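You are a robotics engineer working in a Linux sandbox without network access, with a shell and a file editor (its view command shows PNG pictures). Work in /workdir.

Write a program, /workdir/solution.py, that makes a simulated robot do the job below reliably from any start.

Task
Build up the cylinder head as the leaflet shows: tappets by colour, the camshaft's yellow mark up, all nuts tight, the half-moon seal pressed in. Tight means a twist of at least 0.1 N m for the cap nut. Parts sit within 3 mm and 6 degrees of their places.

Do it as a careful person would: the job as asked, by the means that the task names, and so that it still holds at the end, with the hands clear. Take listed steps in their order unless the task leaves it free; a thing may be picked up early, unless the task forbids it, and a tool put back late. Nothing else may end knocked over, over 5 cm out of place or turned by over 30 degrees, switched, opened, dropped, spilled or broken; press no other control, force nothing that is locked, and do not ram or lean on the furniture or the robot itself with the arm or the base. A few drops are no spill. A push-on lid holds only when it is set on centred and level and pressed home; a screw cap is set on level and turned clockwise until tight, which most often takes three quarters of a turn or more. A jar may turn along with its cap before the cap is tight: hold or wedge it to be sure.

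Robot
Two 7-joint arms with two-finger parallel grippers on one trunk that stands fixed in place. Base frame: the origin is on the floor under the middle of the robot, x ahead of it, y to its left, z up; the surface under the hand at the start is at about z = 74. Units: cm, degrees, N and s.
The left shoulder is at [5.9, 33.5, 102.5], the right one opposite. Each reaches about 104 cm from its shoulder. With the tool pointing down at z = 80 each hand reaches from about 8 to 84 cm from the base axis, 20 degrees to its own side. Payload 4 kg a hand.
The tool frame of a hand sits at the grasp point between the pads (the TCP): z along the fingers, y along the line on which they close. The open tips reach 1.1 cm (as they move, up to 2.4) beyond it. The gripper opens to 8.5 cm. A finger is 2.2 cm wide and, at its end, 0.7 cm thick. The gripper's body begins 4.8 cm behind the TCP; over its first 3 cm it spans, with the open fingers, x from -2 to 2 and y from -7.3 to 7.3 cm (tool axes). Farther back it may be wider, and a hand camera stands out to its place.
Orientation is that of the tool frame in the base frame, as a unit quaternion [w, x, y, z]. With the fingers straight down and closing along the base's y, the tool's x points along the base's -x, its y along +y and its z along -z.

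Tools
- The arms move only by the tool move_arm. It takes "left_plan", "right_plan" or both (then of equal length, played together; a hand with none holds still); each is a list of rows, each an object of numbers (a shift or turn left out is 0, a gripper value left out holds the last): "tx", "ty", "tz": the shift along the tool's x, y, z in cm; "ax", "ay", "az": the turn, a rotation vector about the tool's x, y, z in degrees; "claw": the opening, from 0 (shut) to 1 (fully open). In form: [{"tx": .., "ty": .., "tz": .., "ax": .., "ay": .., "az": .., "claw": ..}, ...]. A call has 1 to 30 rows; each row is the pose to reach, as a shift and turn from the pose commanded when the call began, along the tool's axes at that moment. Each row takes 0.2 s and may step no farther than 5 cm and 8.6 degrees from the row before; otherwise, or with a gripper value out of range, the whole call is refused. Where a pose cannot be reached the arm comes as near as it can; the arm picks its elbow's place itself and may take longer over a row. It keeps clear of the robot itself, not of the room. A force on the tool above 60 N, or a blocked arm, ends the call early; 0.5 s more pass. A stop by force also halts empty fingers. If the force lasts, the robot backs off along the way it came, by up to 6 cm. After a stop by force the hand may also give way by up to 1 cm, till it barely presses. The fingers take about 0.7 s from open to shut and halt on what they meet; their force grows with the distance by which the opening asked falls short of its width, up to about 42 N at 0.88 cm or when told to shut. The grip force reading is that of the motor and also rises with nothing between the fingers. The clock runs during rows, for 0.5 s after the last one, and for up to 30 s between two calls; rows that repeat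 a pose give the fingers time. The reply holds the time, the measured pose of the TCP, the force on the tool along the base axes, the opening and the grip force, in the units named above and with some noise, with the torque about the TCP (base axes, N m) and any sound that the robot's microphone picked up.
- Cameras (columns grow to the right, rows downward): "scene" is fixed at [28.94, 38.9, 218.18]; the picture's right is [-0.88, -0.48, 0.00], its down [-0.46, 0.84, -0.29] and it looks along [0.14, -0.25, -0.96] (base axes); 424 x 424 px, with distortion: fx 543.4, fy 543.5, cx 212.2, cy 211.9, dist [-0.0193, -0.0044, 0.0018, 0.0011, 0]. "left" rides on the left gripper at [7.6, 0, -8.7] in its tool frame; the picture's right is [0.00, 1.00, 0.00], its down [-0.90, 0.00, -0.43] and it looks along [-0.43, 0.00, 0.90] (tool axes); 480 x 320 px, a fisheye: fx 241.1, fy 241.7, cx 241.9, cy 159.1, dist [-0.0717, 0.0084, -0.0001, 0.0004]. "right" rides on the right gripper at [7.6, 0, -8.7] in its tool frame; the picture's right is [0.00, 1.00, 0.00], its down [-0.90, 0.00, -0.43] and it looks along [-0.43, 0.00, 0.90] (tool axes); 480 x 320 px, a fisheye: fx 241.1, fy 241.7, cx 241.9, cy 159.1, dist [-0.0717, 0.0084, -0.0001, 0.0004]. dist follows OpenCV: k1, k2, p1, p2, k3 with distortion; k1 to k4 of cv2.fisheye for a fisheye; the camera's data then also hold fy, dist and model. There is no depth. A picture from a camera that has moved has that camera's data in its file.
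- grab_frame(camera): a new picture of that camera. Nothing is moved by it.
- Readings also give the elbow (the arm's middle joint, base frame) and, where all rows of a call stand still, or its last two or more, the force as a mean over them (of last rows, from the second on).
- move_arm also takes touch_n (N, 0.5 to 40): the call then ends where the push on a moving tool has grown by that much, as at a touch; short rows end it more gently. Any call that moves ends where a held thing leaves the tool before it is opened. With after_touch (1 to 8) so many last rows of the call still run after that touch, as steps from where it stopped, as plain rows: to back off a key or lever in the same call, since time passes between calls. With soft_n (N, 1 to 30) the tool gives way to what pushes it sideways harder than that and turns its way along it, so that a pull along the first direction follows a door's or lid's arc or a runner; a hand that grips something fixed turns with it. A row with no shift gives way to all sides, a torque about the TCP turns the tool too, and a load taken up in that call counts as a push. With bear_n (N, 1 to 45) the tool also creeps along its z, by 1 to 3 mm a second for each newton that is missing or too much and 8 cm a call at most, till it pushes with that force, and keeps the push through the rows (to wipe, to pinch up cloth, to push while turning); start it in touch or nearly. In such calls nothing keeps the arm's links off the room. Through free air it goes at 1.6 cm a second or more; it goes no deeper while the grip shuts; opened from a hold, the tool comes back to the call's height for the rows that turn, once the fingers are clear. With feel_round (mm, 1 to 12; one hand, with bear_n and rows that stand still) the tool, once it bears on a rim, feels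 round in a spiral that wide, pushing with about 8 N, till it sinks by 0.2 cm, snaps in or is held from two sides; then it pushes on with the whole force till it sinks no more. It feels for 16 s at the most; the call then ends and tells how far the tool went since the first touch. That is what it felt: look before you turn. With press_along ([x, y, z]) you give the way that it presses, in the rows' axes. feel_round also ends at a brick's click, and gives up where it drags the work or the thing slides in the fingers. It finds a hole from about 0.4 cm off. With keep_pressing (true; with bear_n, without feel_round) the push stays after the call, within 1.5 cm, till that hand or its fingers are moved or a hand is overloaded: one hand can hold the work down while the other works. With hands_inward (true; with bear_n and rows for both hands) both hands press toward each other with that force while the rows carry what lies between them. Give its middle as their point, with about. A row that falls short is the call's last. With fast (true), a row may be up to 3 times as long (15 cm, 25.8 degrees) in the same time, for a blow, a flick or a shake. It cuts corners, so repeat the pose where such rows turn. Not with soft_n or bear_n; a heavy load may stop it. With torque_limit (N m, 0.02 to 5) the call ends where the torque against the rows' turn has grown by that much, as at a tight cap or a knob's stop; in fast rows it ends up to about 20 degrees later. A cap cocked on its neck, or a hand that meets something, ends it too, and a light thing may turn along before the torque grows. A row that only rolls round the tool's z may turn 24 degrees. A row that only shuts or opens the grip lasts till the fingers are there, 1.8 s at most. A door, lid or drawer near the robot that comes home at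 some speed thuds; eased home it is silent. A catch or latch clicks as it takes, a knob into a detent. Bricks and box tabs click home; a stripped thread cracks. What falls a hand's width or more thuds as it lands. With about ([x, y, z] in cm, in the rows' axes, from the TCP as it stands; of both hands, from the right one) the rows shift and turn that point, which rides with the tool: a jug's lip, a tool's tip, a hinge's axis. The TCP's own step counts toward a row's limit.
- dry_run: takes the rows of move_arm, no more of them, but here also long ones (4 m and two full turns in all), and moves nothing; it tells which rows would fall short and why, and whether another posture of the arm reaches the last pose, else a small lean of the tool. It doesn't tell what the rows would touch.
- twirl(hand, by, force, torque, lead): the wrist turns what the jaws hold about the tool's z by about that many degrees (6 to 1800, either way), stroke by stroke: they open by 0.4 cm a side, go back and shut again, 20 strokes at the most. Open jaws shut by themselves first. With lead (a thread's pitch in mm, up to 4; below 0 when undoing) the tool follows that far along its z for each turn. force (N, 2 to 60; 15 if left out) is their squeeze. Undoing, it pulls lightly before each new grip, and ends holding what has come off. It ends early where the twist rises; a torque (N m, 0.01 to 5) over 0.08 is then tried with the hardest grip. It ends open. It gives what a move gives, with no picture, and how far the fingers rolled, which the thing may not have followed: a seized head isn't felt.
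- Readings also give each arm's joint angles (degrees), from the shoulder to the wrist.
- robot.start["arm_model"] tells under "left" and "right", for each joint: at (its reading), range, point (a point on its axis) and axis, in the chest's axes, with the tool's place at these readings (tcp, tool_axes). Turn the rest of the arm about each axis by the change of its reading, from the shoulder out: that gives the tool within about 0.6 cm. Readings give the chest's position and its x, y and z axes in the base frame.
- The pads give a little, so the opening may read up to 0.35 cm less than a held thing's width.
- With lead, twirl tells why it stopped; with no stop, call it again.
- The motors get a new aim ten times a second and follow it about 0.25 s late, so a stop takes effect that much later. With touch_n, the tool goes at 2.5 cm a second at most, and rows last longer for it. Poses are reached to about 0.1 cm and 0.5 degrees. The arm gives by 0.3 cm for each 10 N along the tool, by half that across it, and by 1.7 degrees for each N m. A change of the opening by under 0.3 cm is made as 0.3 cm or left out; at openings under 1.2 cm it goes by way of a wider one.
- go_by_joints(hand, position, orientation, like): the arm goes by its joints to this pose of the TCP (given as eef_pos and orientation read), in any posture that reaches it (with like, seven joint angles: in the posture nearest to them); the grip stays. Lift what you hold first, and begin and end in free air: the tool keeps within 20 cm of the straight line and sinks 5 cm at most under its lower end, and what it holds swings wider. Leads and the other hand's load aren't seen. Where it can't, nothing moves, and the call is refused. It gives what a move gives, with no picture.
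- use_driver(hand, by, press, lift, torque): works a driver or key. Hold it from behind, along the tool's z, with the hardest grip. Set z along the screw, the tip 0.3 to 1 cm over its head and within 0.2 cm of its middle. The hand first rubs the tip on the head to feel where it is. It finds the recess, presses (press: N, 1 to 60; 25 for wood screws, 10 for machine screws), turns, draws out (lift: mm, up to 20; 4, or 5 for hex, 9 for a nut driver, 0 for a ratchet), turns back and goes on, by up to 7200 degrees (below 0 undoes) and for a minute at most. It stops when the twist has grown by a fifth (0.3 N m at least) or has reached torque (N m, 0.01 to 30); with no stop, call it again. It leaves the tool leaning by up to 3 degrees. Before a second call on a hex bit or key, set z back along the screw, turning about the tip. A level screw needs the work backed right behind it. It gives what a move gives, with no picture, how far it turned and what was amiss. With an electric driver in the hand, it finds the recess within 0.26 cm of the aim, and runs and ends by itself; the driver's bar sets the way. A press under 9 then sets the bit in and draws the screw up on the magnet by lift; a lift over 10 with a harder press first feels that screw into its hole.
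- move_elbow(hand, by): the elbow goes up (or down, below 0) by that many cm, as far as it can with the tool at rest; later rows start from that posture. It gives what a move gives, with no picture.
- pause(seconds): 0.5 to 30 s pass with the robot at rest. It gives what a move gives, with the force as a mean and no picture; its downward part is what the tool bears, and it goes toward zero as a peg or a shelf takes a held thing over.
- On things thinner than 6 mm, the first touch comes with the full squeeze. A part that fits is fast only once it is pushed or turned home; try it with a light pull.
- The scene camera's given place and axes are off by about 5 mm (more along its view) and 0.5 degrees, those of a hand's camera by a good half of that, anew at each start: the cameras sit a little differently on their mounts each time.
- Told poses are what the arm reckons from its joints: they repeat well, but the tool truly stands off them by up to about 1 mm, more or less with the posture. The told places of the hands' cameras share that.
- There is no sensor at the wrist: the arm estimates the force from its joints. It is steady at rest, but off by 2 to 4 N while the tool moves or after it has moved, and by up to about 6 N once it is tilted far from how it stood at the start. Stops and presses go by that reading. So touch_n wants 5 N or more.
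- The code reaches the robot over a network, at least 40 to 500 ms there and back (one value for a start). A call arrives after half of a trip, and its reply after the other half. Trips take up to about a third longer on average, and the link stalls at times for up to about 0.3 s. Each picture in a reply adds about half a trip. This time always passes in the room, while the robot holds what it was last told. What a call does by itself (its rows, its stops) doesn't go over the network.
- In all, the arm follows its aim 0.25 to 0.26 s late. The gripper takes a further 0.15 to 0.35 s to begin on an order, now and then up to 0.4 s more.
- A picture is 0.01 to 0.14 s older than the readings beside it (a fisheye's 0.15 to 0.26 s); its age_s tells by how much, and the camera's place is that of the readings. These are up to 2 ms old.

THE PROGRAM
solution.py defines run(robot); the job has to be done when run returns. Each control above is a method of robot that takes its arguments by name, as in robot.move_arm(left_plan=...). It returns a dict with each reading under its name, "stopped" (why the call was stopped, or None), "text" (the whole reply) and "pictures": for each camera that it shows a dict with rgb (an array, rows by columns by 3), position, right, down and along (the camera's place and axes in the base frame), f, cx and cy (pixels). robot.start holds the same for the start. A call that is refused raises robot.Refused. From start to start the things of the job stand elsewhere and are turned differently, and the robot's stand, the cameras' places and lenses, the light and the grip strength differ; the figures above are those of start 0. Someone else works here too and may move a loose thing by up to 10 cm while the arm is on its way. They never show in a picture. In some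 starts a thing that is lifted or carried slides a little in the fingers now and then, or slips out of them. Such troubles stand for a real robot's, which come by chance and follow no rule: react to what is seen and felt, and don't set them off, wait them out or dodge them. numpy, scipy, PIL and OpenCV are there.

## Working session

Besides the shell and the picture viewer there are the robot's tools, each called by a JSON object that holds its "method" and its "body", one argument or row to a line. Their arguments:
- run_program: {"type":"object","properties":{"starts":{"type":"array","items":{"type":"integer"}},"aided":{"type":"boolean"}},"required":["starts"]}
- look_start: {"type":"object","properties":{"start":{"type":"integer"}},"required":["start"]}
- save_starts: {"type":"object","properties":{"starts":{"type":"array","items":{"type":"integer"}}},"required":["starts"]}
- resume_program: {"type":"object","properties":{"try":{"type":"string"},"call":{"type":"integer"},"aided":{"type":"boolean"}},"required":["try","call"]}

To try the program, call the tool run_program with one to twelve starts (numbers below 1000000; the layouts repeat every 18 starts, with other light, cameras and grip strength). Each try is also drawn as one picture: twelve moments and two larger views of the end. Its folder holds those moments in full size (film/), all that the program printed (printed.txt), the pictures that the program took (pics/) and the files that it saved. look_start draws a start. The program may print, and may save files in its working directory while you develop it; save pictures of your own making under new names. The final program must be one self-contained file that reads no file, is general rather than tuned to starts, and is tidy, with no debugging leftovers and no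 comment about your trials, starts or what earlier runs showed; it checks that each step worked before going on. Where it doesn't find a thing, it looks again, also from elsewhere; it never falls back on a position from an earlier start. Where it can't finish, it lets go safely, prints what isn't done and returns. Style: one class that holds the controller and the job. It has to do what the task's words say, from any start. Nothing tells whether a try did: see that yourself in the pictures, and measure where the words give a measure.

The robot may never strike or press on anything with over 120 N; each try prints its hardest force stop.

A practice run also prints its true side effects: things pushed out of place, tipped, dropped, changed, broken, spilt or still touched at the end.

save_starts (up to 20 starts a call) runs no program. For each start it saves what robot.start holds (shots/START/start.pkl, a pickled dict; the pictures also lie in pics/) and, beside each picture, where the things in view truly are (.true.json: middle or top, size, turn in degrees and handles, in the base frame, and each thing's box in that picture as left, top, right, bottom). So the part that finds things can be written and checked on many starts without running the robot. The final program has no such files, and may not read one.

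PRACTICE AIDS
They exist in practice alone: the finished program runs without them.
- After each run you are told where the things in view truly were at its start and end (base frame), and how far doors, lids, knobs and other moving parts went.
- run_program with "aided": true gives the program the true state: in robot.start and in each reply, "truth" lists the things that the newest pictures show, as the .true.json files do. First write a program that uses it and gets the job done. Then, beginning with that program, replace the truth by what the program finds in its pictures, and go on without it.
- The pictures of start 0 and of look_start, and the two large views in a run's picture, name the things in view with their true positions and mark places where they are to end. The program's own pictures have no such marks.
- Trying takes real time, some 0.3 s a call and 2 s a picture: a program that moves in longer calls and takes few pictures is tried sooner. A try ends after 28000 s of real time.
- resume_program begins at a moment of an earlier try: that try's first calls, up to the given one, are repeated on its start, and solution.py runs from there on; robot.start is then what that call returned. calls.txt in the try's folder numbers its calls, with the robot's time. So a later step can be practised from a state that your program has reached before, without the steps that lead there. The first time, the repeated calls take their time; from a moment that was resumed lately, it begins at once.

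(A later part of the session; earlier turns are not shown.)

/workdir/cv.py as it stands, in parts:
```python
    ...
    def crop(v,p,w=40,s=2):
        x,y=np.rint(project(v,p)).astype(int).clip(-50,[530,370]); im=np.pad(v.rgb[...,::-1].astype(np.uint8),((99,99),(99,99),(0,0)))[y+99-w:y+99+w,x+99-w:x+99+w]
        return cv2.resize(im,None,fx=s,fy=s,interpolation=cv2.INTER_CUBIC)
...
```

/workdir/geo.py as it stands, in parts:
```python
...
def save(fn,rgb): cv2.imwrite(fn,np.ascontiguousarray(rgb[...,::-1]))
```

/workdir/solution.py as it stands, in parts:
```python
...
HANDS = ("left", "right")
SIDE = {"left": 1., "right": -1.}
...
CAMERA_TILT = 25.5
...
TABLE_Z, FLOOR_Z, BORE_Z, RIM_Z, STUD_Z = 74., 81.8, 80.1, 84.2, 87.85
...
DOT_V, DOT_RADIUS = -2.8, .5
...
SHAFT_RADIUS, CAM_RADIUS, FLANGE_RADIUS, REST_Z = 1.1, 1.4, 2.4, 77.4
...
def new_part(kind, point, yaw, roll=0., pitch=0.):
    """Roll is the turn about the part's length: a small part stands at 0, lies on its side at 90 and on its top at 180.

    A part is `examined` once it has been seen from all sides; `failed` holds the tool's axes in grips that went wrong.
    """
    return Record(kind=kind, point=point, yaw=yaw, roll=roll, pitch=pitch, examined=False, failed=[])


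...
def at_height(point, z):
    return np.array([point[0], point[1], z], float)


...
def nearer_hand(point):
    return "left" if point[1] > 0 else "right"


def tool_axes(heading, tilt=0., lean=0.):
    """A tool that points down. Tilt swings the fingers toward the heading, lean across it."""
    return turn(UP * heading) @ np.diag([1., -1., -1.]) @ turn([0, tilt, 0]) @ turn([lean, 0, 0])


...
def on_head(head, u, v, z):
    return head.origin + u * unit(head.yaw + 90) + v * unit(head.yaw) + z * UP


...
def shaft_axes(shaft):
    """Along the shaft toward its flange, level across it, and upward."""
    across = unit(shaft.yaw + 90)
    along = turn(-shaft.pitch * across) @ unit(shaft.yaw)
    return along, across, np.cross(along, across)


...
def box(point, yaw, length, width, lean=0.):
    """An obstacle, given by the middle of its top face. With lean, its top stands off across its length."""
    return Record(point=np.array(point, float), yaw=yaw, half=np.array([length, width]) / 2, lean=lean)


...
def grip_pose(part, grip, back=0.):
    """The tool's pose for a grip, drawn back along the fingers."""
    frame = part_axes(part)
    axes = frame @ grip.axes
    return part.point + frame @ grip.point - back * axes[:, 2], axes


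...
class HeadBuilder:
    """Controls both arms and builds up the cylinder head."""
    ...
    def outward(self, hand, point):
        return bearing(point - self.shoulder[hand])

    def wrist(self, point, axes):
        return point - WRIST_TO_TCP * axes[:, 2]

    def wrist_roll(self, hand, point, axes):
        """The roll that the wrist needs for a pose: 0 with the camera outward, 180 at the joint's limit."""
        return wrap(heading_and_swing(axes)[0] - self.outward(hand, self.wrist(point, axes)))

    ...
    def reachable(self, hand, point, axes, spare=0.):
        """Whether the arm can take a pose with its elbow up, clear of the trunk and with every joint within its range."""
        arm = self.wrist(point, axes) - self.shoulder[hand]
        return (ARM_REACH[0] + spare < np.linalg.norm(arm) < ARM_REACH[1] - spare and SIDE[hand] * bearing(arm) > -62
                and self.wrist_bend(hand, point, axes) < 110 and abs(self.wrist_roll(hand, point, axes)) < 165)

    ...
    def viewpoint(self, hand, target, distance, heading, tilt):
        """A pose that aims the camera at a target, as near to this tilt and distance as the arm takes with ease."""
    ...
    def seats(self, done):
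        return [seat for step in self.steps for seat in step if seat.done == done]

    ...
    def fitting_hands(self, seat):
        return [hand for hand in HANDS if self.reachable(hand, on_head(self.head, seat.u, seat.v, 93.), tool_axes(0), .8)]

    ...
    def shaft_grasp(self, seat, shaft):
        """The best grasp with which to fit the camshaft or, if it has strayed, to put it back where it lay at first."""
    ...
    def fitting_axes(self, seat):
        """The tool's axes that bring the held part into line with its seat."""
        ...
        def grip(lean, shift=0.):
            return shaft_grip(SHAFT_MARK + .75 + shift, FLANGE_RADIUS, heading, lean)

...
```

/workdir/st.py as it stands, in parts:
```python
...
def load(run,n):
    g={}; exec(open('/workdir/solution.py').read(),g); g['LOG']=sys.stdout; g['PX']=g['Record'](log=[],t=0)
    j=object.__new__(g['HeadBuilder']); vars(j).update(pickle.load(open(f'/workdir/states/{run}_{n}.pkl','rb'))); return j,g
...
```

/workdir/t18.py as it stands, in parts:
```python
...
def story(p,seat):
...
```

```bash
cd /workdir; cat p2d_bench.py; sed -n 30,80p lib.py; cat t18.py | head -40
```

```text
# ---------------------------------------------------------------- the bench

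def box(point, yaw, length, width, lean=0.):
    """An obstacle, given by the middle of its top face. With lean, its top stands off across its length."""
    return Record(point=np.array(point, float), yaw=yaw, half=np.array([length, width]) / 2, lean=lean)


def clearance(points, boxes):
    """The least distance to the boxes for each set of points; below zero where one lies inside."""
    least, (x, y, z) = np.full(points.shape[:-2], np.inf), np.moveaxis(points, -1, 0)
    for b in boxes:
        dx, dy, (cos, sin, _) = x - b.point[0], y - b.point[1], unit(b.yaw)
        along, across = cos * dx + sin * dy, cos * dy - sin * dx - b.lean * (z - TABLE_Z)
        excess = np.array([np.abs(along) - b.half[0], np.abs(across) - b.half[1], z - b.point[2]])
        distance = np.linalg.norm(np.maximum(excess, 0), axis=0) + np.minimum(excess.max(0), 0)
        least = np.minimum(least, distance.min(-1))
    return least


def in_sight(view, points, boxes):
    """Whether a view shows these points from close by, with none of the boxes in front of them but for thin ones."""
    distances = np.linalg.norm(view.place - points, axis=1)
    seen = in_picture(view, points, 12, True) & (distances < 36)
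    lines = points[seen, None] + ((view.place - points) / distances[:, None])[seen, None] * np.arange(.7, 13, .9)[:, None]
    seen[seen] = clearance(lines, [b for b in boxes if b.half.max() > .5 and b.point[2] > FLOOR_Z - 1]) > .1
    return seen


def map_bench(views):
    """Which cells of the bench top show bare mat, wood and white paper."""
    plans = [plan_view(view, np.array([60., 0., TABLE_Z]), 75, 2) for view in views]
    points = plans[0].points
    seen = np.array([in_picture(view, points, 8, True) & (np.linalg.norm(points - view.place, axis=2) < 58) for view in views])
    light = np.array([strength(plan.rgb, "light") for plan in plans])
    level = np.percentile(light[seen], 30)
    grey = np.array([np.ptp(plan.rgb, axis=2) for plan in plans]) < .2 * light + 5
    wood = np.array([colour_mask(sample(view, points + 1.5 * UP), "wood") for view in views])

    def share(mask):
        return (mask & seen).sum(0) / np.maximum(seen.sum(0), 1)

    mat = share(grey & (light < 1.55 * level))
    return Record(points=points, scale=2, valid=seen.any(0), mat=mat > .3,
                  wood=share(wood) > .5, paper=(share(light > 1.8 * level) > .5) & (mat < .3))


def wooden_holders(bench):
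    """The tray, the camshaft's rest and the seal's stand."""
    found = []
    for blob in blobs(bench, closed(bench, bench.wood, 3.5) > .5, 4, 400):
        (x, y), (length, width), yaw = cv2.minAreaRect(blob.points[:, :2].astype(np.float32))
        found.append(box((x, y, 78.5 if max(length, width) > 2 * min(length, width) + 4 else 76.2), yaw, length - .4, width - .4))
    return found


def leaflet(bench, head):
    """The leaflet's stand, from the longest straight edge at which paper begins behind the head."""
    u, v = np.meshgrid(np.arange(-45, 45, .5), np.arange(10, 36, .25), indexing="ij")
    points = on_head(head, u[..., None], v[..., None], TABLE_Z)
    cells = ((points - bench.points[0, 0]) * bench.scale).astype(np.float32)
    paper = cv2.morphologyEx(closed(bench, bench.paper, 2), cv2.MORPH_OPEN, disc(bench, 2.5))
    paper = cv2.remap(paper, cells[..., 0], cells[..., 1], cv2.INTER_LINEAR) > .5
    edge = points[np.arange(len(u)), paper.argmax(1)][paper.any(1)]
    best = edge[:0]
    for a, b in zip(edge, edge[25:]):
        near = edge[np.abs((edge - a) @ unit(bearing(b - a) + 90)) < .7]
        best = near if len(near) > len(best) else best
    if len(best) < 30:
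        return []
    yaw = bearing(best[0] - best[-1])
    return [box(at_height((best[0] + best[-1]) / 2 + 9.5 * unit(yaw + 90), 101), yaw, flat_distance(best[0], best[-1]) + 2, 20, .45)]


def part_boxes(part):
    if part.kind != "camshaft":
        length, width, height = extent(part)
        return [box(middle_of(part) + height / 2 * UP, part.yaw, length, width)]
    drums = [((SHAFT_TIP + SHAFT_MARK) / 2, SHAFT_MARK - SHAFT_TIP, SHAFT_RADIUS), (SHAFT_MARK, 1., FLANGE_RADIUS)]
    drums += [(u - SHAFT_SEAT_U, 1.2, 1.5) for u, _ in BORES]
    return [box(part.point + u * part_axes(part)[:, 0] + top * radius * UP, part.yaw, length, width * radius)
            for u, length, radius in drums for top, width in ((.65, 2), (1, 1.5))]


def head_boxes(head):
    """The head's floor, walls, bolted feet, saddles and studs."""
    length, width = HEAD_HALF
    blocks = [(0, 0, FLOOR_Z, 2 * length, 2 * width)]
    for side in (-1, 1):
        blocks += [(0, side * (width - .4), RIM_Z, 2 * length, .8), (side * (length - .4), 0, RIM_Z, .8, 2 * width),
                   (side * 11, 0, 75.3, 4, 17.4), (side * 11, 0, 76.1, 1.4, 16.6)]
        blocks += [(u, side * STUD_V, STUD_Z, .75, .75) for u in SADDLES]
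    blocks += [(u, 0, RIM_Z, 1.8, 7.4) for u in SADDLES]
    return [box(on_head(head, u, v, z), head.yaw + 90, along, across) for u, v, z, along, across in blocks]


# ---------------------------------------------------------------- grips

# For each kind: headings from the part's yaw, width, and how far the tips go below the part's point.
# The first grip of a kind, with the tool upright, is the one with which it is fitted.
GRIPS = {"red": [(range(0, 360, 15), 2.7, .7)], "blue": [(range(0, 360, 15), 3., .7)],
         "cap": [((90, 270), 7.4, 1.5), ((0, 180), 1.8, 1.3)], "nut": [(range(0, 360, 60), 1.5, .95)],
         "seal": [((90, 270), 3.8, .65), ((0, 180), 1.6, .95)]}
JAW_MARGIN, AMPLE_ROOM = 1., 1.2


def new_grip(axes, point, width, cost, **fields):
    """A way to hold a part, with the tool's axes and TCP in the part's frame.

    The jaws come down with `gap` between them and must shut to between `least` and `width`.
    `release` is the roll in which the part is set down from this grip.
    """
    usual = dict(gap=min(width + JAW_MARGIN, FULL_OPENING), least=width - .4, release=0., fitting=False, square=True)
    return Record(axes=axes, point=point, width=width, cost=cost, **{**usual, **fields})


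def grips(part):
    if part.kind == "camshaft":
        return [shaft_grip(u, SHAFT_RADIUS, heading, lean) for u, heading, lean in product((0, -3.8, -4.6), (0, 180), range(-36, 37, 12))]
    return list(righting_grips(part.kind, part.roll) if is_fallen(part) else upright_grips(part.kind))


def shaft_grip(station, radius, heading, lean):
    """A grip across the camshaft this far along it, with the tool turned about it by `lean`."""
    axes = turn([lean, 0, 0]) @ tool_axes(heading)
    point = station * unit(0) + (.9 - tip_reach(2 * radius)) * axes[:, 2]
    return new_grip(axes, point, 2 * radius, np.sqrt(abs(lean) / 12) + 1.5 * (station != 0), fitting=station == 0, release=-lean)


def upright_grips(kind):
    slants = product((0, 10, -10, 20, -20, 30, -30), (0., .5, -.5))
    for (tilt, shift), (number, (headings, width, depth)) in product(slants, enumerate(GRIPS[kind])):
        fitting = number == 0 and tilt == 0 and shift == 0
        depth += .25 if kind in TAPPETS and not fitting else 0
        spare = .15 if kind in ("nut", "cap") else .4
        beyond = min(depth / 2, (depth / 2 + spare - 1.1 * np.sin(np.radians(abs(tilt)))) / np.cos(np.radians(tilt)))
        for heading in headings:
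            axes = tool_axes(heading, tilt)
            point = axes @ [shift, 0, beyond - tip_reach(width)] - depth / 2 * UP
            yield new_grip(axes, point, width, abs(tilt) / 100 + abs(shift) / 2, fitting=fitting)


def righting_grips(kind, roll):
    """Grips across a fallen part's length, from which it can be set down nearer to upright."""
    length, _, height = extent(new_part(kind, None, 0., roll))
    depth = .6 if kind == "seal" else SIZE[kind][2] / 2
    above_ground = depth if abs(roll) > 135 else height / 2
    for heading, tilt in product((90, 270), (15, -15, 25, -25, 40, -40)):
        beyond = min(.7, (above_ground - .12 - .6 * np.sin(np.radians(abs(tilt)))) / np.cos(np.radians(tilt)))
        axes = turn([-roll, 0, 0]) @ tool_axes(heading, tilt)
        release = next(r for r in (0, 15, -15, 90, -90, 180) if (turn([r, 0, 0]) @ axes)[2, 2] < -np.cos(np.radians(51)))
        if abs(release) < abs(roll) - 30:
            yield new_grip(axes, axes @ [.5 * np.sign(tilt), 0, beyond - tip_reach(length)] - depth * UP, length + .2,
                           abs(release) / 60 + abs(tilt) / 400, least=length - .7, release=release, square=False)


def skew(kind, closing):
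    """The angle by which the jaws' line, given in a part's frame, misses a pair of parallel faces."""
    along = np.abs(closing) if kind in ("cap", "seal") else (np.hypot(closing[0], closing[1]), abs(closing[2]))
    return np.degrees(np.arccos(min(max(along), 1)))


def cramped_grips(part, most_cost):
    """Grips at all angles and with the jaws barely open, to get a part out of a tight spot as it lies.

    The pads have to reach nearly to where the part is widest, or they would slide off it.
    """
    frame, edges, ways = part_axes(changed(part, yaw=0.)), wire_frame(part.kind).edges[:, 0], []
    depths = (.45, .2, 0) if part.kind == "nut" else (.4, -.1, .6 - extent(part)[2] / 2)
    for heading, tilt, lean in product(range(0, 360, 15), range(-40, 41, 10), range(-40, 41, 10)):
        axes = frame.T @ tool_axes(heading, tilt, lean)
        x, y, z = (edges @ axes).T
        slant = skew(part.kind, axes[:, 1]) / 50 + abs(lean) / 80 + abs(tilt) / 400
        for shift, beyond in product((0, .4, -.4, .75, -.75, 1.05, -1.05) + ((2, -2) if np.ptp(x) > 5 else ()), depths):
            near, gripped = np.abs(x - shift) < 1.7, y[(np.abs(x - shift) < 1.1) & (z < beyond - .1)]
            missed = np.ptp(y[near]) - np.ptp(gripped) if len(gripped) else np.inf
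            width = np.ceil(20 * np.abs(y[near & (z < beyond + .3)]).max(initial=.75)) / 10
            cost = slant + 3 * missed + min(abs(shift), 1) ** 2 / 3 - beyond / 10
            if missed < .6 and width < 8 and cost < most_cost:
                point = axes @ [shift, 0, beyond - tip_reach(width)] - SIZE[part.kind][2] / 2 * UP
                ways.append(new_grip(axes, point, width + .2, cost, gap=width + .5, least=min(SIZE[part.kind]) - .5,
                                     release=90 * round(part.roll / 90), square=False))
    return ways


def rolls(part):
    return part.kind in TAPPETS + ("nut",) and abs(wrap(part.roll, 180)) > 45


def dragging_grips(part, shift):
    """Ways to set the shut fingers on top of a part that is to be shifted. One that rolls lags behind them, and goes only that way."""
    frame, lag = part_axes(part), shift * rolls(part)
    if rolls(part) and (abs(shift @ unit(part.yaw + 90)) > .2 or np.linalg.norm(shift) < .8):
        return
    for heading, x, y in product(range(0, 360, 10), np.linspace(-1, 1, 9), (0, .35, -.35, .7, -.7)):
        axes = tool_axes(bearing(shift) + heading)
        point = axes @ [x, y, -tip_reach(0) - extent(part)[2] / 2] - .3 * lag
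        if np.all(.3 * np.abs(lag @ axes)[:2] + np.abs([x, y]) < (1.15, .75)):
            yield new_grip(frame.T @ axes, point @ frame - SIZE[part.kind][2] / 2 * UP, 0., x ** 2 / 3 + y ** 2 / 1.5, gap=0.)


def pushing_grips(part, shift):
    """Ways to set one finger's tip, or both shut, behind a part that is to be shifted."""
    frame = turn(-bearing(shift) * UP) @ part_axes(part)
    rim = wire_frame(part.kind).edges[:, 0] @ frame.T
    pad = np.array(list(product(np.linspace(-1.1, 1.1, 12), np.linspace(0, .7, 4), np.linspace(-1.6, 0, 9))))
    for heading, tilt, lean, sides in product(range(0, 360, 90), (0, 25, -25), range(-40, 41, 10), ((1,), (-1,), (1, -1))):
        axes, gap = tool_axes(heading, tilt, lean), min(np.ptp(rim[:, 0]) + 1.7, FULL_OPENING) * (len(sides) == 1)
        tip = np.vstack([(pad + [0, gap / 2, tip_reach(gap)]) * [1, side, 1] for side in sides]) @ axes.T
        for level, aside, behind in product((-.2, .3), np.arange(-1.5, 1.6, .3), (.2, .7)):
            rise = level - tip[:, 2].min()
            low = tip[tip[:, 2] + rise < rim[:, 2].max()]
            off_centre = max(abs(aside) - np.ptp(low[:, 1]) / 2, 0)
            point = np.array([rim[:, 0].min() - behind - low[:, 0].max(), aside - low[:, 1].mean(), rise])
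            if off_centre < .5:
                yield new_grip(frame.T @ axes, point @ frame - SIZE[part.kind][2] / 2 * UP, gap,
                               off_centre + abs(aside) / 5 + level / 2 + behind / 3 + (abs(tilt) + abs(lean)) / 300, gap=gap)


def grip_pose(part, grip, back=0.):
    """The tool's pose for a grip, drawn back along the fingers."""
    frame = part_axes(part)
    axes = frame @ grip.axes
    return part.point + frame @ grip.point - back * axes[:, 2], axes


def roomy_grips(part, ways, boxes, least_room):
    """The grips that leave the fingers this much room, each with the tool's pose and the room."""
    frame = part_axes(part)
    poses = [(part.point + frame @ grip.point, frame @ grip.axes) for grip in ways]
    fingers = np.array([point + gripper_points(grip.gap)[:100] @ axes.T for grip, (point, axes) in zip(ways, poses)]).reshape(-1, 100, 3)
    room = np.full(len(ways), AMPLE_ROOM)
    for b in sorted(boxes, key=lambda b: clearance(part.point[None], [b])):
        if clearance(part.point[None], [b]) < 14:
            hopeful = room > least_room
            room[hopeful] = np.minimum(room[hopeful], clearance(fingers[hopeful], [b]))
    return [(ways[k], *poses[k], room[k]) for k in np.flatnonzero(room > least_room)]


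@lru_cache(None)
def gripper_points(opening):
    """Points on the fingers, their links, the gripper's body and its camera, in the tool's frame and from the tips up."""
    tip, half = tip_reach(opening), opening / 2
    # Each piece by its first and last cross-section: least and greatest x, least and greatest y, and z.
    pieces = [((-1.1, 1.1, half, half + .7, tip), (-1.1, 1.1, half, half + .7, tip - .6)),
              ((-1, 1, half + .1, half + 1.15, tip - 1), (-1, 1, half + .1, half + 1.2, tip - 3.6)),
              ((-2, 2, half, half + 1.4, tip - 3.9), (-1.5, 1.5, half, half + 2.7, tip - 4.4)),
              ((-2, 2, half, half + 3.1, tip - 5.1), (-2, 2, half, 6.5 + .08 * opening, -6.1 - .2 * opening)),
              ((-2, 2, 0, 6.6, -7.3), (-3.8, 3.8, 0, 3.8, -10)),
              ((-6, -2, 0, 2.5, -8), (-6, -2, 0, 2.5, -12)),
              ((6.4, 9.3, 0, 1.5, -8.3), (6.4, 9.3, 0, 1.5, -12)),
              ((-6, 9.3, 0, 5, -13), (-5.5, 5.5, 0, 5.5, -25))]
    points = []
    for first, last in pieces:
        spacing = 1.1 if first[4] > -13 else 2.
        for level, (x0, x1, y0, y1, z) in enumerate(np.linspace(first, last, 2 + int((first[4] - last[4]) / spacing))):
            xs, ys = (np.linspace(low, high, 2 + int((high - low - .01) / spacing)) for low, high in ((x0, x1), (y0, y1)))
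            points += [(x, side * y, z) for x, y, side in product(xs, ys, (-1, 1)) if level == 0 or x in (x0, x1) or y == y1]
    return np.array(points)


def carried(points, poses):
    """Points of the tool's frame at each of the poses."""
    return np.array([point + points @ axes.T for point, axes in poses])
        s.T=tape(path); s.log=open(f'runs/{path}/log.txt').read()
        F=re.findall(r'fit_mount \[\] -> \[(\[.*?\]),\{origin=(\[.*?\]) yaw=(.*?)\},(.*?)\]',s.log); F=[f for f in F if float(f[3])<.6]
        s.mount={h:np.array(ast.literal_eval(f[0])) for h,f in zip(('right','left'),F)}
        s.head={h:Record(origin=np.array(ast.literal_eval(f[1])),yaw=float(f[2])) for h,f in zip(('right','left'),F)}
        s.bal={h:colour_balance(s.T[0]['pictures'][h]) for h in HANDS}
    def at(s,n):
        while s.T[n][0]!='grab_frame': n-=1
        h=s.T[n][1]['camera']; r=s.T[n-1][2]; w,x,y,z=r[h+'_orientation']
        return Record(n=n,hand=h,view=make_view(s.T[n][2]['pictures'][h],s.mount[h],s.bal[h]),point=np.array(r[h+'_eef_pos']),axes=Rotation.from_quat([x,y,z,w]).as_matrix(),opening=r[h+'_opening'],grip=r[h+'_gripper_force'],head=s.head[h])
    def frames(s,a=80,b=99999): return [s.at(n) for n in range(a,min(b,len(s.T))) if s.T[n][0]=='grab_frame']
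import sys,time,numpy as np
from st import load
j,g=load('025_start6',472); globals().update({k:v for k,v in g.items() if k not in('load','__name__')})
j.stuck=[]; j.loose=[p for p in j.loose if p.point[2]<80]; base=list(j.loose)
uv=lambda p: np.r_[head_coordinates(j.head,p),p[2]].round(1)
def P(kind,u,v,yaw,roll):
    p=resting(kind,on_head(j.head,u,v,FLOOR_Z),yaw+j.head.yaw,roll); p.examined=True; return p
def story(p,seat):
    s='%s y%d r%d:'%(uv(middle_of(p))[:2],p.yaw-j.head.yaw,p.roll); t=time.time()
    for k in range(4):
        j.loose=base+[p]; j.stuck=[]
        try: gr=j.choose_grasp(seat,[p])
        except Trouble: s+=' TROUBLE'; break
        pt,ax=grip_pose(p,gr.grip)
        if gr.manner!='shove': s+=' %s r%.2f c%.2f'%(gr.manner.upper() if gr.manner in ('by feel','anyhow') else gr.manner,gr.room,gr.grip.cost); break
        sh=(gr.stroke-.3*unit(bearing(gr.stroke)))/(1+rolls(p)*gr.from_above)
        p=changed(p,point=p.point+sh)
        s+=' %s(gap%.1f sl%d r%.2f c%.2f)->%s'%('drag' if gr.from_above else 'push',gr.grip.gap,np.degrees(np.arccos(min(1,-ax[2,2]))),gr.room,gr.grip.cost,uv(middle_of(p))[:2])
    print(s,'%.0fs'%(time.time()-t),flush=True)
if __name__=='__main__':
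    seat=j.steps[3][0]
    if len(sys.argv)<2:
        for a in ((4.6,1.9,104,90),(-13.9,-2.5,-157,90),(1.7,-2.5,-88,90),(-12.8,-1.7,155,90),(-13.5,-2,46,90),(13.9,4.6,-6,90),(-6.3,-2.4,-14,90),(2,-3.3,27,90),(6.3,-3.4,-90,90),(1.7,3.6,82,90),(11.1,2.3,172,90),(-12.9,4.7,-27,0)): story(P('nut',*a),seat)
    else:
        rng=np.random.default_rng(int(sys.argv[1])); n=0
        while n<int(sys.argv[2]):
            p=P('nut',rng.uniform(-14.5,14.5),rng.choice([-1,1])*min(rng.uniform(1.6,5.2),4.7),rng.uniform(0,360),rng.choice([0,90,90,90,180]))
            j.loose=base
            if clearance(middle_of(p)+(outline(p)-middle_of(p))*1.1,j.solids())>0: story(p,seat); n+=1
```

```bash
cd /workdir; python3 final.py; cat > t20.py <<'E'
import pickle,os,sys,json,numpy as np
exec(open('solution.py').read())
class R: pass
r=R(); r.start=pickle.load(open('shots/0/start.pkl','rb'))
for x,y,yaw in product((45,48,56,64,66),(-20,-10,-4,0,8,18),(-16,0,16)):
    b=HeadBuilder(r); H=b.head=Record(origin=np.array([x,y,0.]),yaw=float(yaw)); b.head_for={h:H for h in HANDS}; out=[]
    def vp(hand,target,d,heading=None,tilt=CAMERA_TILT): return b.viewpoint(hand,target,d,b.outward(hand,target) if heading is None else heading,tilt) is not None
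    for hand in HANDS:
        side=SIDE[hand]; n=0
        for u,d,roll,tilt in ((2, 25, 130, 0), (1, 25, 60, 0), (0, 27, 0, 25), (2, 25, -50, 0), (3, 25, -125, 0),(0, 30, 90, 15), (0, 30, -90, 15), (5, 32, 20, 10), (-4, 28, 30, 20)):
            t=on_head(H,u*side,DOT_V,FLOOR_Z); n+=vp(hand,t,d,b.outward(hand,t)+roll*side,tilt)
        if n<7: out.append(f'calib {hand} {n}')
    b.bench=True
    b.leaflet=[box(at_height(on_head(H,0,18+9.5,0),101),yaw-90,40,20,.45)]
    seat=b.steps[1][0]; shaft=new_part('camshaft',on_head(H,4.35,-16,REST_Z),yaw+90.); b.loose=[shaft]
    hand,heading,along=nearer_hand(shaft.point),yaw,shaft_axes(shaft)[0]
    v=[vp(hand,shaft.point-3*along,27,heading,0),vp(hand,shaft.point+11*along,26,heading),vp(hand,shaft.point-2*along,27,heading)]
    if not all(v): out.append(f'examine {v}')
    try:
        g=b.shaft_grasp(seat,shaft); pt,ax=grip_pose(shaft,g.grip)
        if g.grip.release: out.append(f'lean {g.grip.release}')
        b.held=Record(hand=g.hand,grip=g.grip); fa=b.fitting_axes(seat)
        for z in (93.5,86):
            p=on_head(H,4.35,0,z)
            if not b.reachable(g.hand,p,fa): out.append('shaft seat z%d roll %.0f len %.1f'%(z,b.wrist_roll(g.hand,p,fa),np.linalg.norm(b.wrist(p,fa)-b.shoulder[g.hand])))
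        t=on_head(H,15.35,0,RIM_Z)
        if not vp(g.hand,t,24): out.append('no mark view')
    except Mishap as e: out.append(str(e))
    for seat in b.seats(False):
        p=on_head(H,seat.u,seat.v,{'nut':92,'cap':91.5,'seal':92.5}.get(seat.kind,93.3))
        for h in b.fitting_hands(seat):
            if not b.reachable(h,p,tool_axes(0)): out.append('%s %.1f'%(seat.name[:3]+seat.name[-1],np.linalg.norm(b.wrist(p,tool_axes(0))-b.shoulder[h])))
    if out: print(x,y,yaw,out,flush=True)
E
time python3 t20.py
```

```text
unused: ['__init__']
2145 lines, longest 144
45 -20 0 ['lean -12']
45 -20 16 ['lean -12']
45 18 -16 ['lean -12']
45 18 0 ['lean -12']
45 18 16 ['lean -12']
48 -20 16 ['lean -12']
48 18 -16 ['lean -12']
48 18 0 ['lean -12']
64 -10 -16 ['blu6 72.7', 'nut6 73.3']
64 -4 -16 ['nut6 72.5']
64 8 16 ['nut2 74.0']
64 18 16 ['hall 72.6']
66 -10 -16 ['blu6 74.4', 'bea3 73.1', 'nut6 75.0']
66 -10 0 ['nut6 73.4']
66 -4 -16 ['shaft seat z93 roll -77 len 73.2', 'red5 72.7', 'camt 73.1', 'nut6 74.2']
66 -4 16 ['nut4 72.4']
66 0 -16 ['nut4 73.6', 'nut6 72.7']
66 0 0 ['nut4 74.0']
66 0 16 ['nut2 72.8', 'nut4 73.5']
66 8 0 ['nut2 73.6']
66 8 16 ['red1 73.6', 'blu2 72.7', 'bea1 73.6', 'nut2 75.7', 'hall 72.8']
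66 18 16 ['hall 74.3']
real	0m24.169s
user	0m24.252s
sys	0m0.088s
```

```bash
cd /workdir; cat > story.py <<'E'
# story.py run... : a short account of a run of the final build, from its pictures' camera data
import json,glob,sys,numpy as np,os
for run in sys.argv[1:]:
    fs=sorted((int(os.path.basename(f).split('_')[0]),f) for f in glob.glob(f'runs/{run}/pics/*.json') if 'true' not in f and 'scene' not in f)
    P=[]
    for n,f in fs:
        j=json.load(open(f)); al,d=np.array(j['along']),np.array(j['down'])
        x=-.43*al-.903*d; z=.903*al-.43*d
        P.append((n,os.path.basename(f).split('_')[1][0].upper(),np.array(j['position'])-7.6*x+8.7*z,z,x))
    groups=[]
    for p in P:
        q=groups[-1][-1] if groups else None
        if q and q[1]==p[1] and np.linalg.norm(np.cross(p[2]-q[2],q[3]))<1.3 and p[3]@q[3]>.98: groups[-1].append(p)
        else: groups.append([p])
    out=[];single=0
    for g in groups:
        if len(g)==1: single+=1; continue
        if single: out.append(f'<{single} views>'); single=0
        t=g[-1][2]; out.append(f"{g[0][0]}{g[0][1]}{'v' if t[2]<82 else '^'}({t[0]:.0f},{t[1]:.0f})"+('' if len(g)<=3 else f'x{len(g)}'))
    print(run,' '.join(out),f'<{single}>\n')
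E
python3 story.py 029_start{50,51,52,54,55,56,57,58,59}
cat > ends.py <<'E'
# ends.py out run... : the scene view of the end, enlarged about the middle
import sys,glob
from PIL import Image,ImageDraw
runs=sys.argv[2:]; W=Image.new('RGB',(4*400,300*((len(runs)+3)//4)))
for k,r in enumerate(runs):
    f=sorted(glob.glob(f'runs/{r}/film/*'))
    print(r,[x.split('/')[-1] for x in f][-3:],Image.open(f[-1]).size) if k==0 else 0
E
python3 ends.py x 029_start50; ls runs/029_start50/film
```

```text
029_start50 <26 views> 106Rv(47,21) 122R^(59,-22) 138Lv(53,22) 160Rv(39,15) 173R^(58,-17) 189Lv(45,26) 210Rv(37,25) 225R^(57,-13) 240Lv(63,15) 254L^(56,-8) 268Lv(59,31) 281L^(55,-5) 295Lv(54,8) 315Lv(63,13) 329L^(54,1) <3 views> 354Rv(40,-10) 364R^(56,-6) <7 views> 401Rv(58,-60) 414R^(58,-19) 427Rv(79,-41) 446Rv(73,-47) 460R^(57,-11) <6 views> 495Rv(69,-6) <6 views> 531Rv(73,-29) 540R^(55,-2) 554Rv(65,-42) 566R^(56,-20) 584Rv(72,-38) 597R^(61,-19) 613Rv(56,-41) 626R^(59,-10) 642Rv(45,-32) 656R^(54,-11) 672Rv(49,-36) 685R^(52,-3) <6 views> 723Rv(68,-15) 738Rv(71,-13) 751R^(57,-1) 766Rv(62,-51) 785Rv(63,-59) 801R^(60,-26) <0>

029_start51 <26 views> 105Lv(68,52) 119L^(52,19) 134Lv(62,48) 148L^(51,24) 162Lv(43,44) 177L^(56,2) 191Lv(58,31) 204L^(54,7) 219Lv(42,49) 233L^(54,10) 247Lv(40,28) 260L^(52,16)x6 310Lv(65,15) 323L^(52,15) <3 views> 348Lv(36,13) <17 views> 416Lv(36,13) 425L^(52,17) <7 views> 461Rv(60,-33) 481Lv(43,-25) 493L^(51,21) 508Rv(53,-22) 520R^(55,4) 534Rv(80,-18) 552Rv(73,-27) 566R^(53,13) 581Lv(38,-12) 594L^(49,21) 612Lv(56,-13) 625L^(53,22) 642Rv(68,-19) 655R^(53,4) 672Rv(58,-19) 686R^(58,5) 701Rv(63,-11) 715R^(51,12) 730Rv(56,-9) 744R^(56,13) 759Rv(59,-28) 778Rv(51,-31) 794R^(57,-3)x6 835Rv(51,-11) 847R^(57,-3) <0>

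029_start52 <26 views> 108Lv(59,29) 130Rv(43,25) 144R^(54,-14) 160Lv(69,21) 175L^(55,-9) 189Lv(53,35) 204L^(55,-6) 218Lv(52,24) 232L^(55,-1) 246Lv(66,37) 259L^(55,3) 273Lv(52,16) 296Lv(43,21) 309L^(55,8) <3 views> 335Lv(39,2) 344L^(55,1) <7 views> 380Rv(37,-26) 393R^(54,-12) 406Rv(72,-29) 419R^(55,-3) 433Rv(67,-18) 452Rv(71,-19) 464R^(55,6) 478Rv(46,-35) 491R^(57,-12) 509Rv(49,-28) 522R^(52,-12) 542Rv(54,-25) <12 views> 601Rv(46,-22) 611R^(52,-3) 628Rv(32,-36) 647Rv(37,-37) 659R^(57,-3) 676Lv(46,-19) 698Rv(43,-21) 710R^(52,6) <6 views> 751Rv(44,-9) <6 views> 789Rv(41,-19) 798R^(57,6) 814Rv(51,-44) 833Rv(49,-51) 849R^(54,-19)x4 <0>

029_start54 <26 views> 105Lv(68,32) 119L^(52,-15) 138Lv(59,14) 153L^(54,-10) <7 views> 194Lv(62,33) 204L^(55,-7) 218Lv(77,24) 238Lv(73,41) 251L^(56,-2) 265Lv(61,28) 279L^(57,2) 292Lv(70,8) 312Lv(71,13) 324L^(58,7) <3 views> 350Lv(41,4) 359L^(57,-0) <7 views> 395Rv(33,-43) 414Rv(33,-49) 428R^(53,-13) 441Rv(59,-27) 460Rv(57,-31) 473R^(55,-4) 486Rv(69,-3) 505Rv(61,-31) 519R^(58,4) 532Rv(36,-37) 547R^(55,-13) 564Rv(45,-36) 577R^(51,-12) 596Rv(38,-20) 608R^(53,-4) 625Rv(49,-26) 637R^(58,-5) <1 views> 660Rv(45,-22) 669R^(55,5) 686Rv(32,-25) 705Rv(37,-25) 717R^(60,4) 733Rv(53,-52) 746R^(51,-19) <0>

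029_start55 <26 views> 106Lv(66,29) <6 views> 145Lv(65,24) 155L^(54,-11) 170Lv(49,33) 183L^(53,-6) 197Lv(42,37) 211L^(52,-2) 225Lv(44,27) 238L^(51,3) 252Lv(43,32) 265L^(51,7) 280Lv(53,20) 294L^(50,12) <3 views> 321Lv(35,2) 330L^(51,5) <7 views> 368Rv(45,-45) 381R^(53,-8) 395Rv(76,-38) 414Rv(67,-37) 427R^(52,1) 441Rv(55,-20) 460Rv(59,-27) 474R^(50,9) 488Rv(42,-33) 500R^(51,-9) 517Rv(47,-33) 530R^(56,-8) 548Rv(50,-25) 561R^(49,0) 578Rv(40,-24) 591R^(54,1) 608Rv(54,-34) 622R^(48,9) 640Rv(59,-18) 659Rv(61,-21) 671R^(53,10) 687Rv(72,-46) 699R^(54,-15) <0>

029_start56 <26 views> 107Lv(64,45) 130Rv(47,21) 144R^(61,-15) 160Lv(69,23) 181Rv(47,21) 195R^(62,-10) 210Lv(64,29) 231Rv(47,21) 244R^(62,-7) 259Lv(63,23) 272L^(64,7) 286Lv(86,23) 307Lv(73,43) 319L^(63,-1) 333Lv(85,41) <6 views> 368Lv(83,41) 384Lv(73,43) <7 views> 417L^(75,50) <3 views> 434Lv(71,49)x5 462L^(63,2) <3 views> 487Lv(47,3) 496L^(63,1) <7 views> 534Rv(39,-38) 546R^(62,-13) 560Rv(69,-38) 579Lv(51,17) 592L^(64,5) 606Rv(67,-26) 625Rv(71,-29) 637R^(63,-4) 651Rv(61,-30) 664R^(59,-12) 682Rv(49,-37) 694R^(64,-13) 710Rv(43,-23) 723R^(65,-4) 740Lv(48,-21) 752L^(66,5) 769Rv(50,-45) 782R^(60,-4) <1 views> 803Rv(58,-23) 819Rv(55,-29) 831R^(61,5) 847Rv(63,-41) 859R^(61,-20) <0>

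029_start57 <26 views> 106Lv(62,28) 120L^(58,12) 135Lv(64,53) 149L^(57,-10) 163Lv(55,28) 177L^(57,-5) 191Lv(55,34) 206L^(57,-2) 220Lv(82,33) 241Lv(73,33) 254L^(57,4) 268Lv(77,45) 287Lv(73,45) 300L^(57,7) <3 views> 326Lv(41,6) 335L^(57,5) <7 views> 372Rv(72,-25) 384R^(57,-8) 398Rv(59,-31) 411R^(57,1) 425Lv(68,6) 444Lv(73,19) 458L^(58,10) 471Lv(41,-15) 486L^(60,10) 504Rv(36,-32) 516R^(54,-8) 534Rv(41,-21) 547R^(59,-8) 563Rv(43,-41) 576R^(55,1) 593Rv(49,-20) 607R^(60,1) 623Rv(58,-19) 642Rv(57,-23) 654R^(55,10) 670Rv(58,-45) 682R^(57,-15)x6 725Rv(55,-21) 739R^(57,-15) <0>

029_start58 <26 views> 104Lv(50,48) 118L^(55,-14) 134Lv(65,35) 147L^(54,-8) 162Lv(47,30) <12 views> 222Lv(50,18) <6 views> 266Lv(39,23) 275L^(54,-5) 289Lv(48,24) 302L^(53,0) 317Lv(49,42) <12 views> 374Lv(46,49) 383L^(53,4) 397Lv(67,13) <6 views> 434Lv(68,12) 443L^(52,9) <3 views> 469Lv(37,0) 478L^(53,2) <7 views> 514Rv(70,-11) 526R^(55,-11) 540Rv(63,-20) 560Rv(67,-23) 576R^(54,-2) 591Lv(66,2) 609Lv(65,31) 623L^(53,6) 641Rv(67,-35) <1 views> 664Rv(38,-20) 678R^(52,-11) 697Rv(38,-35) 711R^(57,-11) 728Rv(50,-35) 741R^(51,-3) 758Rv(54,-52) 771R^(56,-2) 787Rv(46,-22) 802R^(50,6) 821Rv(57,-25) 833R^(55,7) 851Rv(63,-44) 863R^(55,-18) <0>

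029_start59 <26 views> 101Lv(61,34) 115L^(52,-15) 130Lv(69,5) 144L^(54,-10) 158Lv(60,29) 173L^(55,-6) 188Lv(59,23) 201L^(56,-1) 215Lv(83,24) 235Lv(73,19) <12 views> 288Lv(67,12) 298L^(57,2) 312Lv(80,11) 331Lv(71,13) 344L^(58,7) <3 views> 370Lv(41,4) 380L^(56,1) <9 views> 424R^(31,-43) <2 views> 438Rv(28,-42) 453Rv(37,-52) 467R^(53,-12) 481Rv(54,-38) 493R^(55,-4) 507Rv(43,-59) 519R^(57,5) 533Rv(33,-21) 546R^(51,-12) 563Rv(38,-28) 577R^(55,-13) 595Rv(48,-27) 607R^(53,-3) 624Rv(61,-31) 637R^(57,-4) 653Rv(52,-25) 667R^(55,5) 683Rv(51,-22) 701Rv(51,-29) 713R^(60,4) 729Rv(46,-37) 741R^(51,-19) <0>

029_start50 ['09_1516s.png', '10_1964s.png', '11_2372s.png'] (640, 400)
00_0s.png
01_51s.png
02_98s.png
03_174s.png
04_277s.png
05_427s.png
06_655s.png
07_809s.png
08_1083s.png
09_1516s.png
10_1964s.png
11_2372s.png
```

```bash
cd /workdir; cat mont.py; python3 - <<'E'
from PIL import Image,ImageDraw
import glob,os
def pics(run,a,b):
    return [f for n,f in sorted((int(os.path.basename(f).split('_')[0]),f) for f in glob.glob(f'runs/{run}/pics/*.png')) if a<=n<=b]
fs=pics('029_start57',670,692)[1:5]+pics('029_start57',725,750)[1:5]+pics('029_start51',778,803)[1:5]+pics('029_start51',835,860)[1:5]
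W=Image.new('RGB',(4*400,4*300))
for k,f in enumerate(fs):
    im=Image.open(f).crop((162,130,322,250)).resize((400,300),Image.LANCZOS); ImageDraw.Draw(im).text((3,3),f[9:],fill='yellow'); W.paste(im,(k%4*400,k//4*300))
W.save('v/seal_a.png')
E
```

```text
import sys,cv2,numpy as np
def mont(files,out,cols,s=1):
    ims=[cv2.imread(f) if isinstance(f,str) else f for f in files]
    ims=[cv2.resize(i,None,fx=s,fy=s,interpolation=cv2.INTER_CUBIC) for i in ims]
    h=max(i.shape[0] for i in ims);w=max(i.shape[1] for i in ims)
    rows=(len(ims)+cols-1)//cols
    M=np.zeros((rows*h,cols*w,3),np.uint8)
    for k,i in enumerate(ims):
        M[k//cols*h:k//cols*h+i.shape[0],k%cols*w:k%cols*w+i.shape[1]]=i
    cv2.imwrite(out,M)
if __name__=='__main__':
    mont(sys.argv[4:],sys.argv[1],int(sys.argv[2]),float(sys.argv[3]))
```

View /workdir/v/seal_a.png

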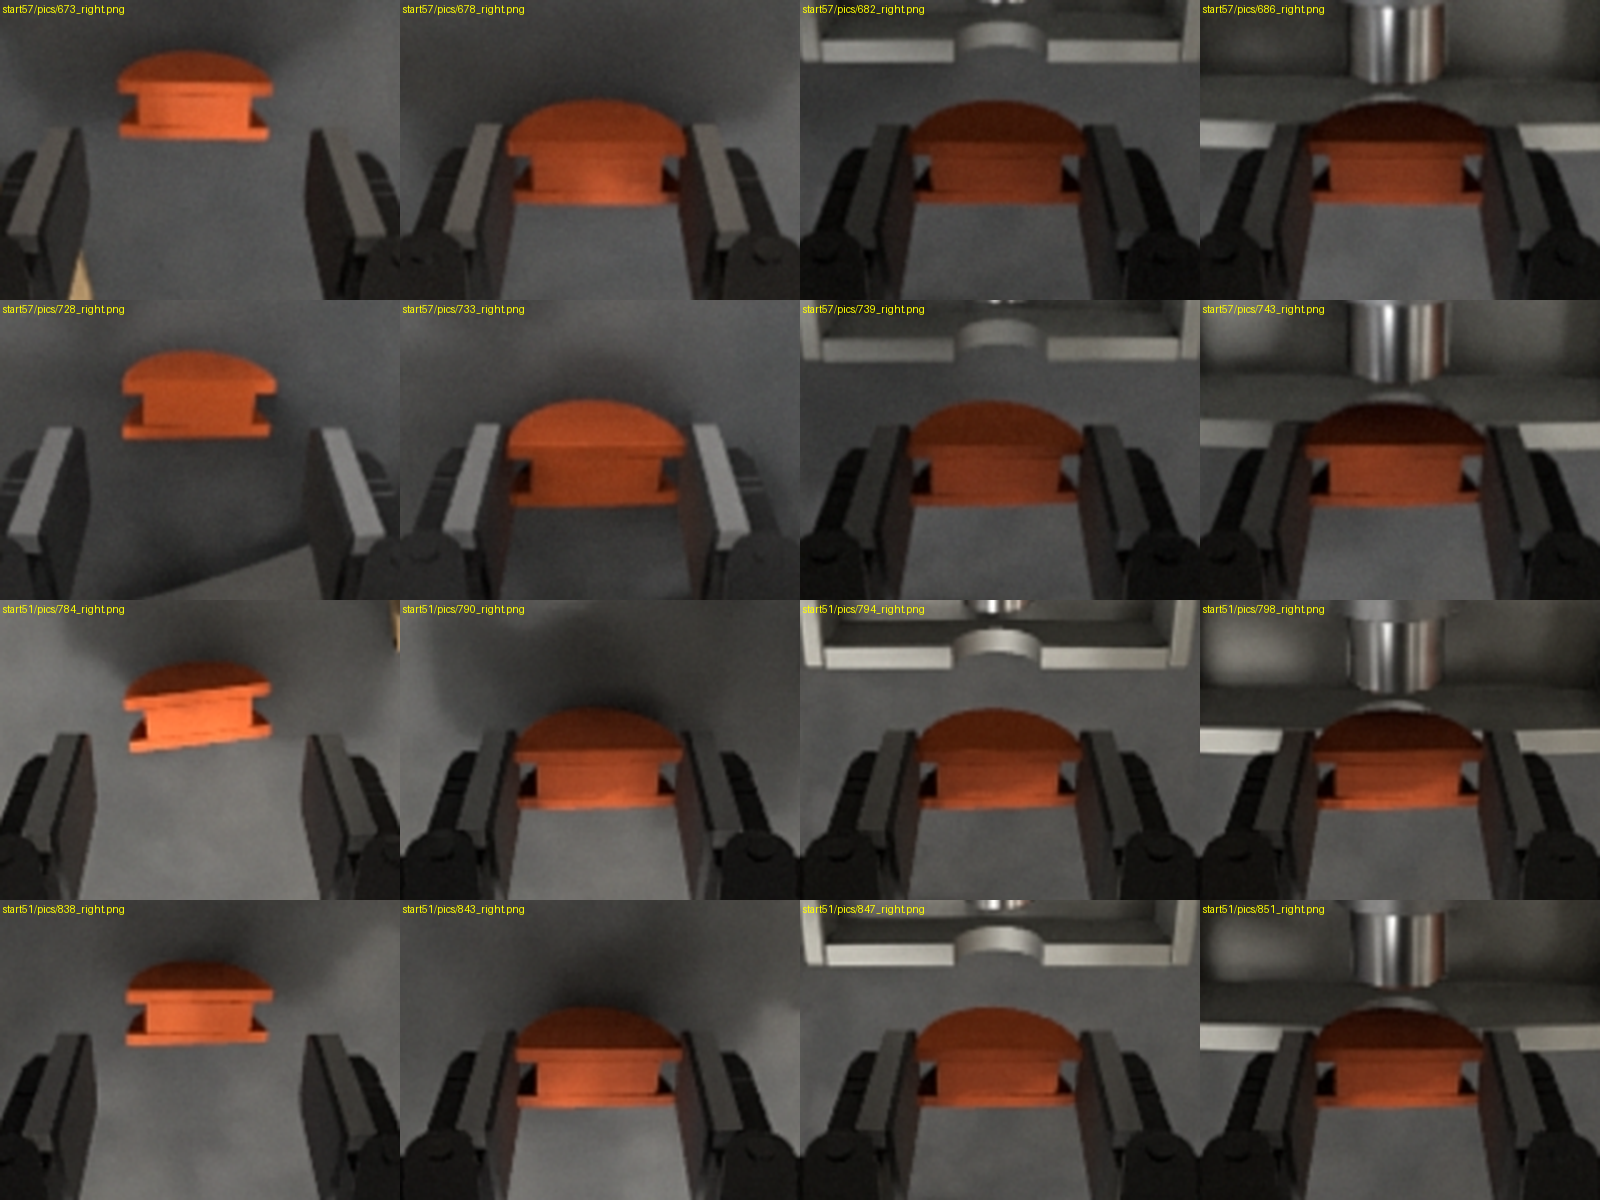

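```bash
cd /workdir; cat > ends.py <<'E'
# ends.py run... : the last film frame, enlarged about the seal
import sys,glob,numpy as np
from PIL import Image,ImageDraw
runs=sys.argv[1:]; W=Image.new('RGB',(3*560,400*((len(runs)+2)//3)))
for k,r in enumerate(runs):
    im=Image.open(sorted(glob.glob(f'runs/{r}/film/*'))[-1]).convert('RGB'); a=np.array(im).astype(int)
    m=(a[...,0]>120)&(a[...,0]>2*a[...,1])&(a[...,1]>1.4*a[...,2]); m[:190]=0; m[:,:200]=0; m[:,450:]=0
    y,x=(np.median(v) for v in np.nonzero(m)) if m.any() else (250,340)
    c=im.crop((x-100,y-60,x+40,y+40)).resize((560,400),Image.LANCZOS); ImageDraw.Draw(c).text((3,3),r,fill='yellow'); W.paste(c,(k%3*560,k//3*400))
W.save('v/ends.png')
E
python3 ends.py 029_start{50,51,52,54,55,56,57,58,59}; cat runs/029_start5*/printed.txt
```

```text
Not done: nut 4 (the nut 4 could not be brought).
Not done: half-moon seal (not begun).
```

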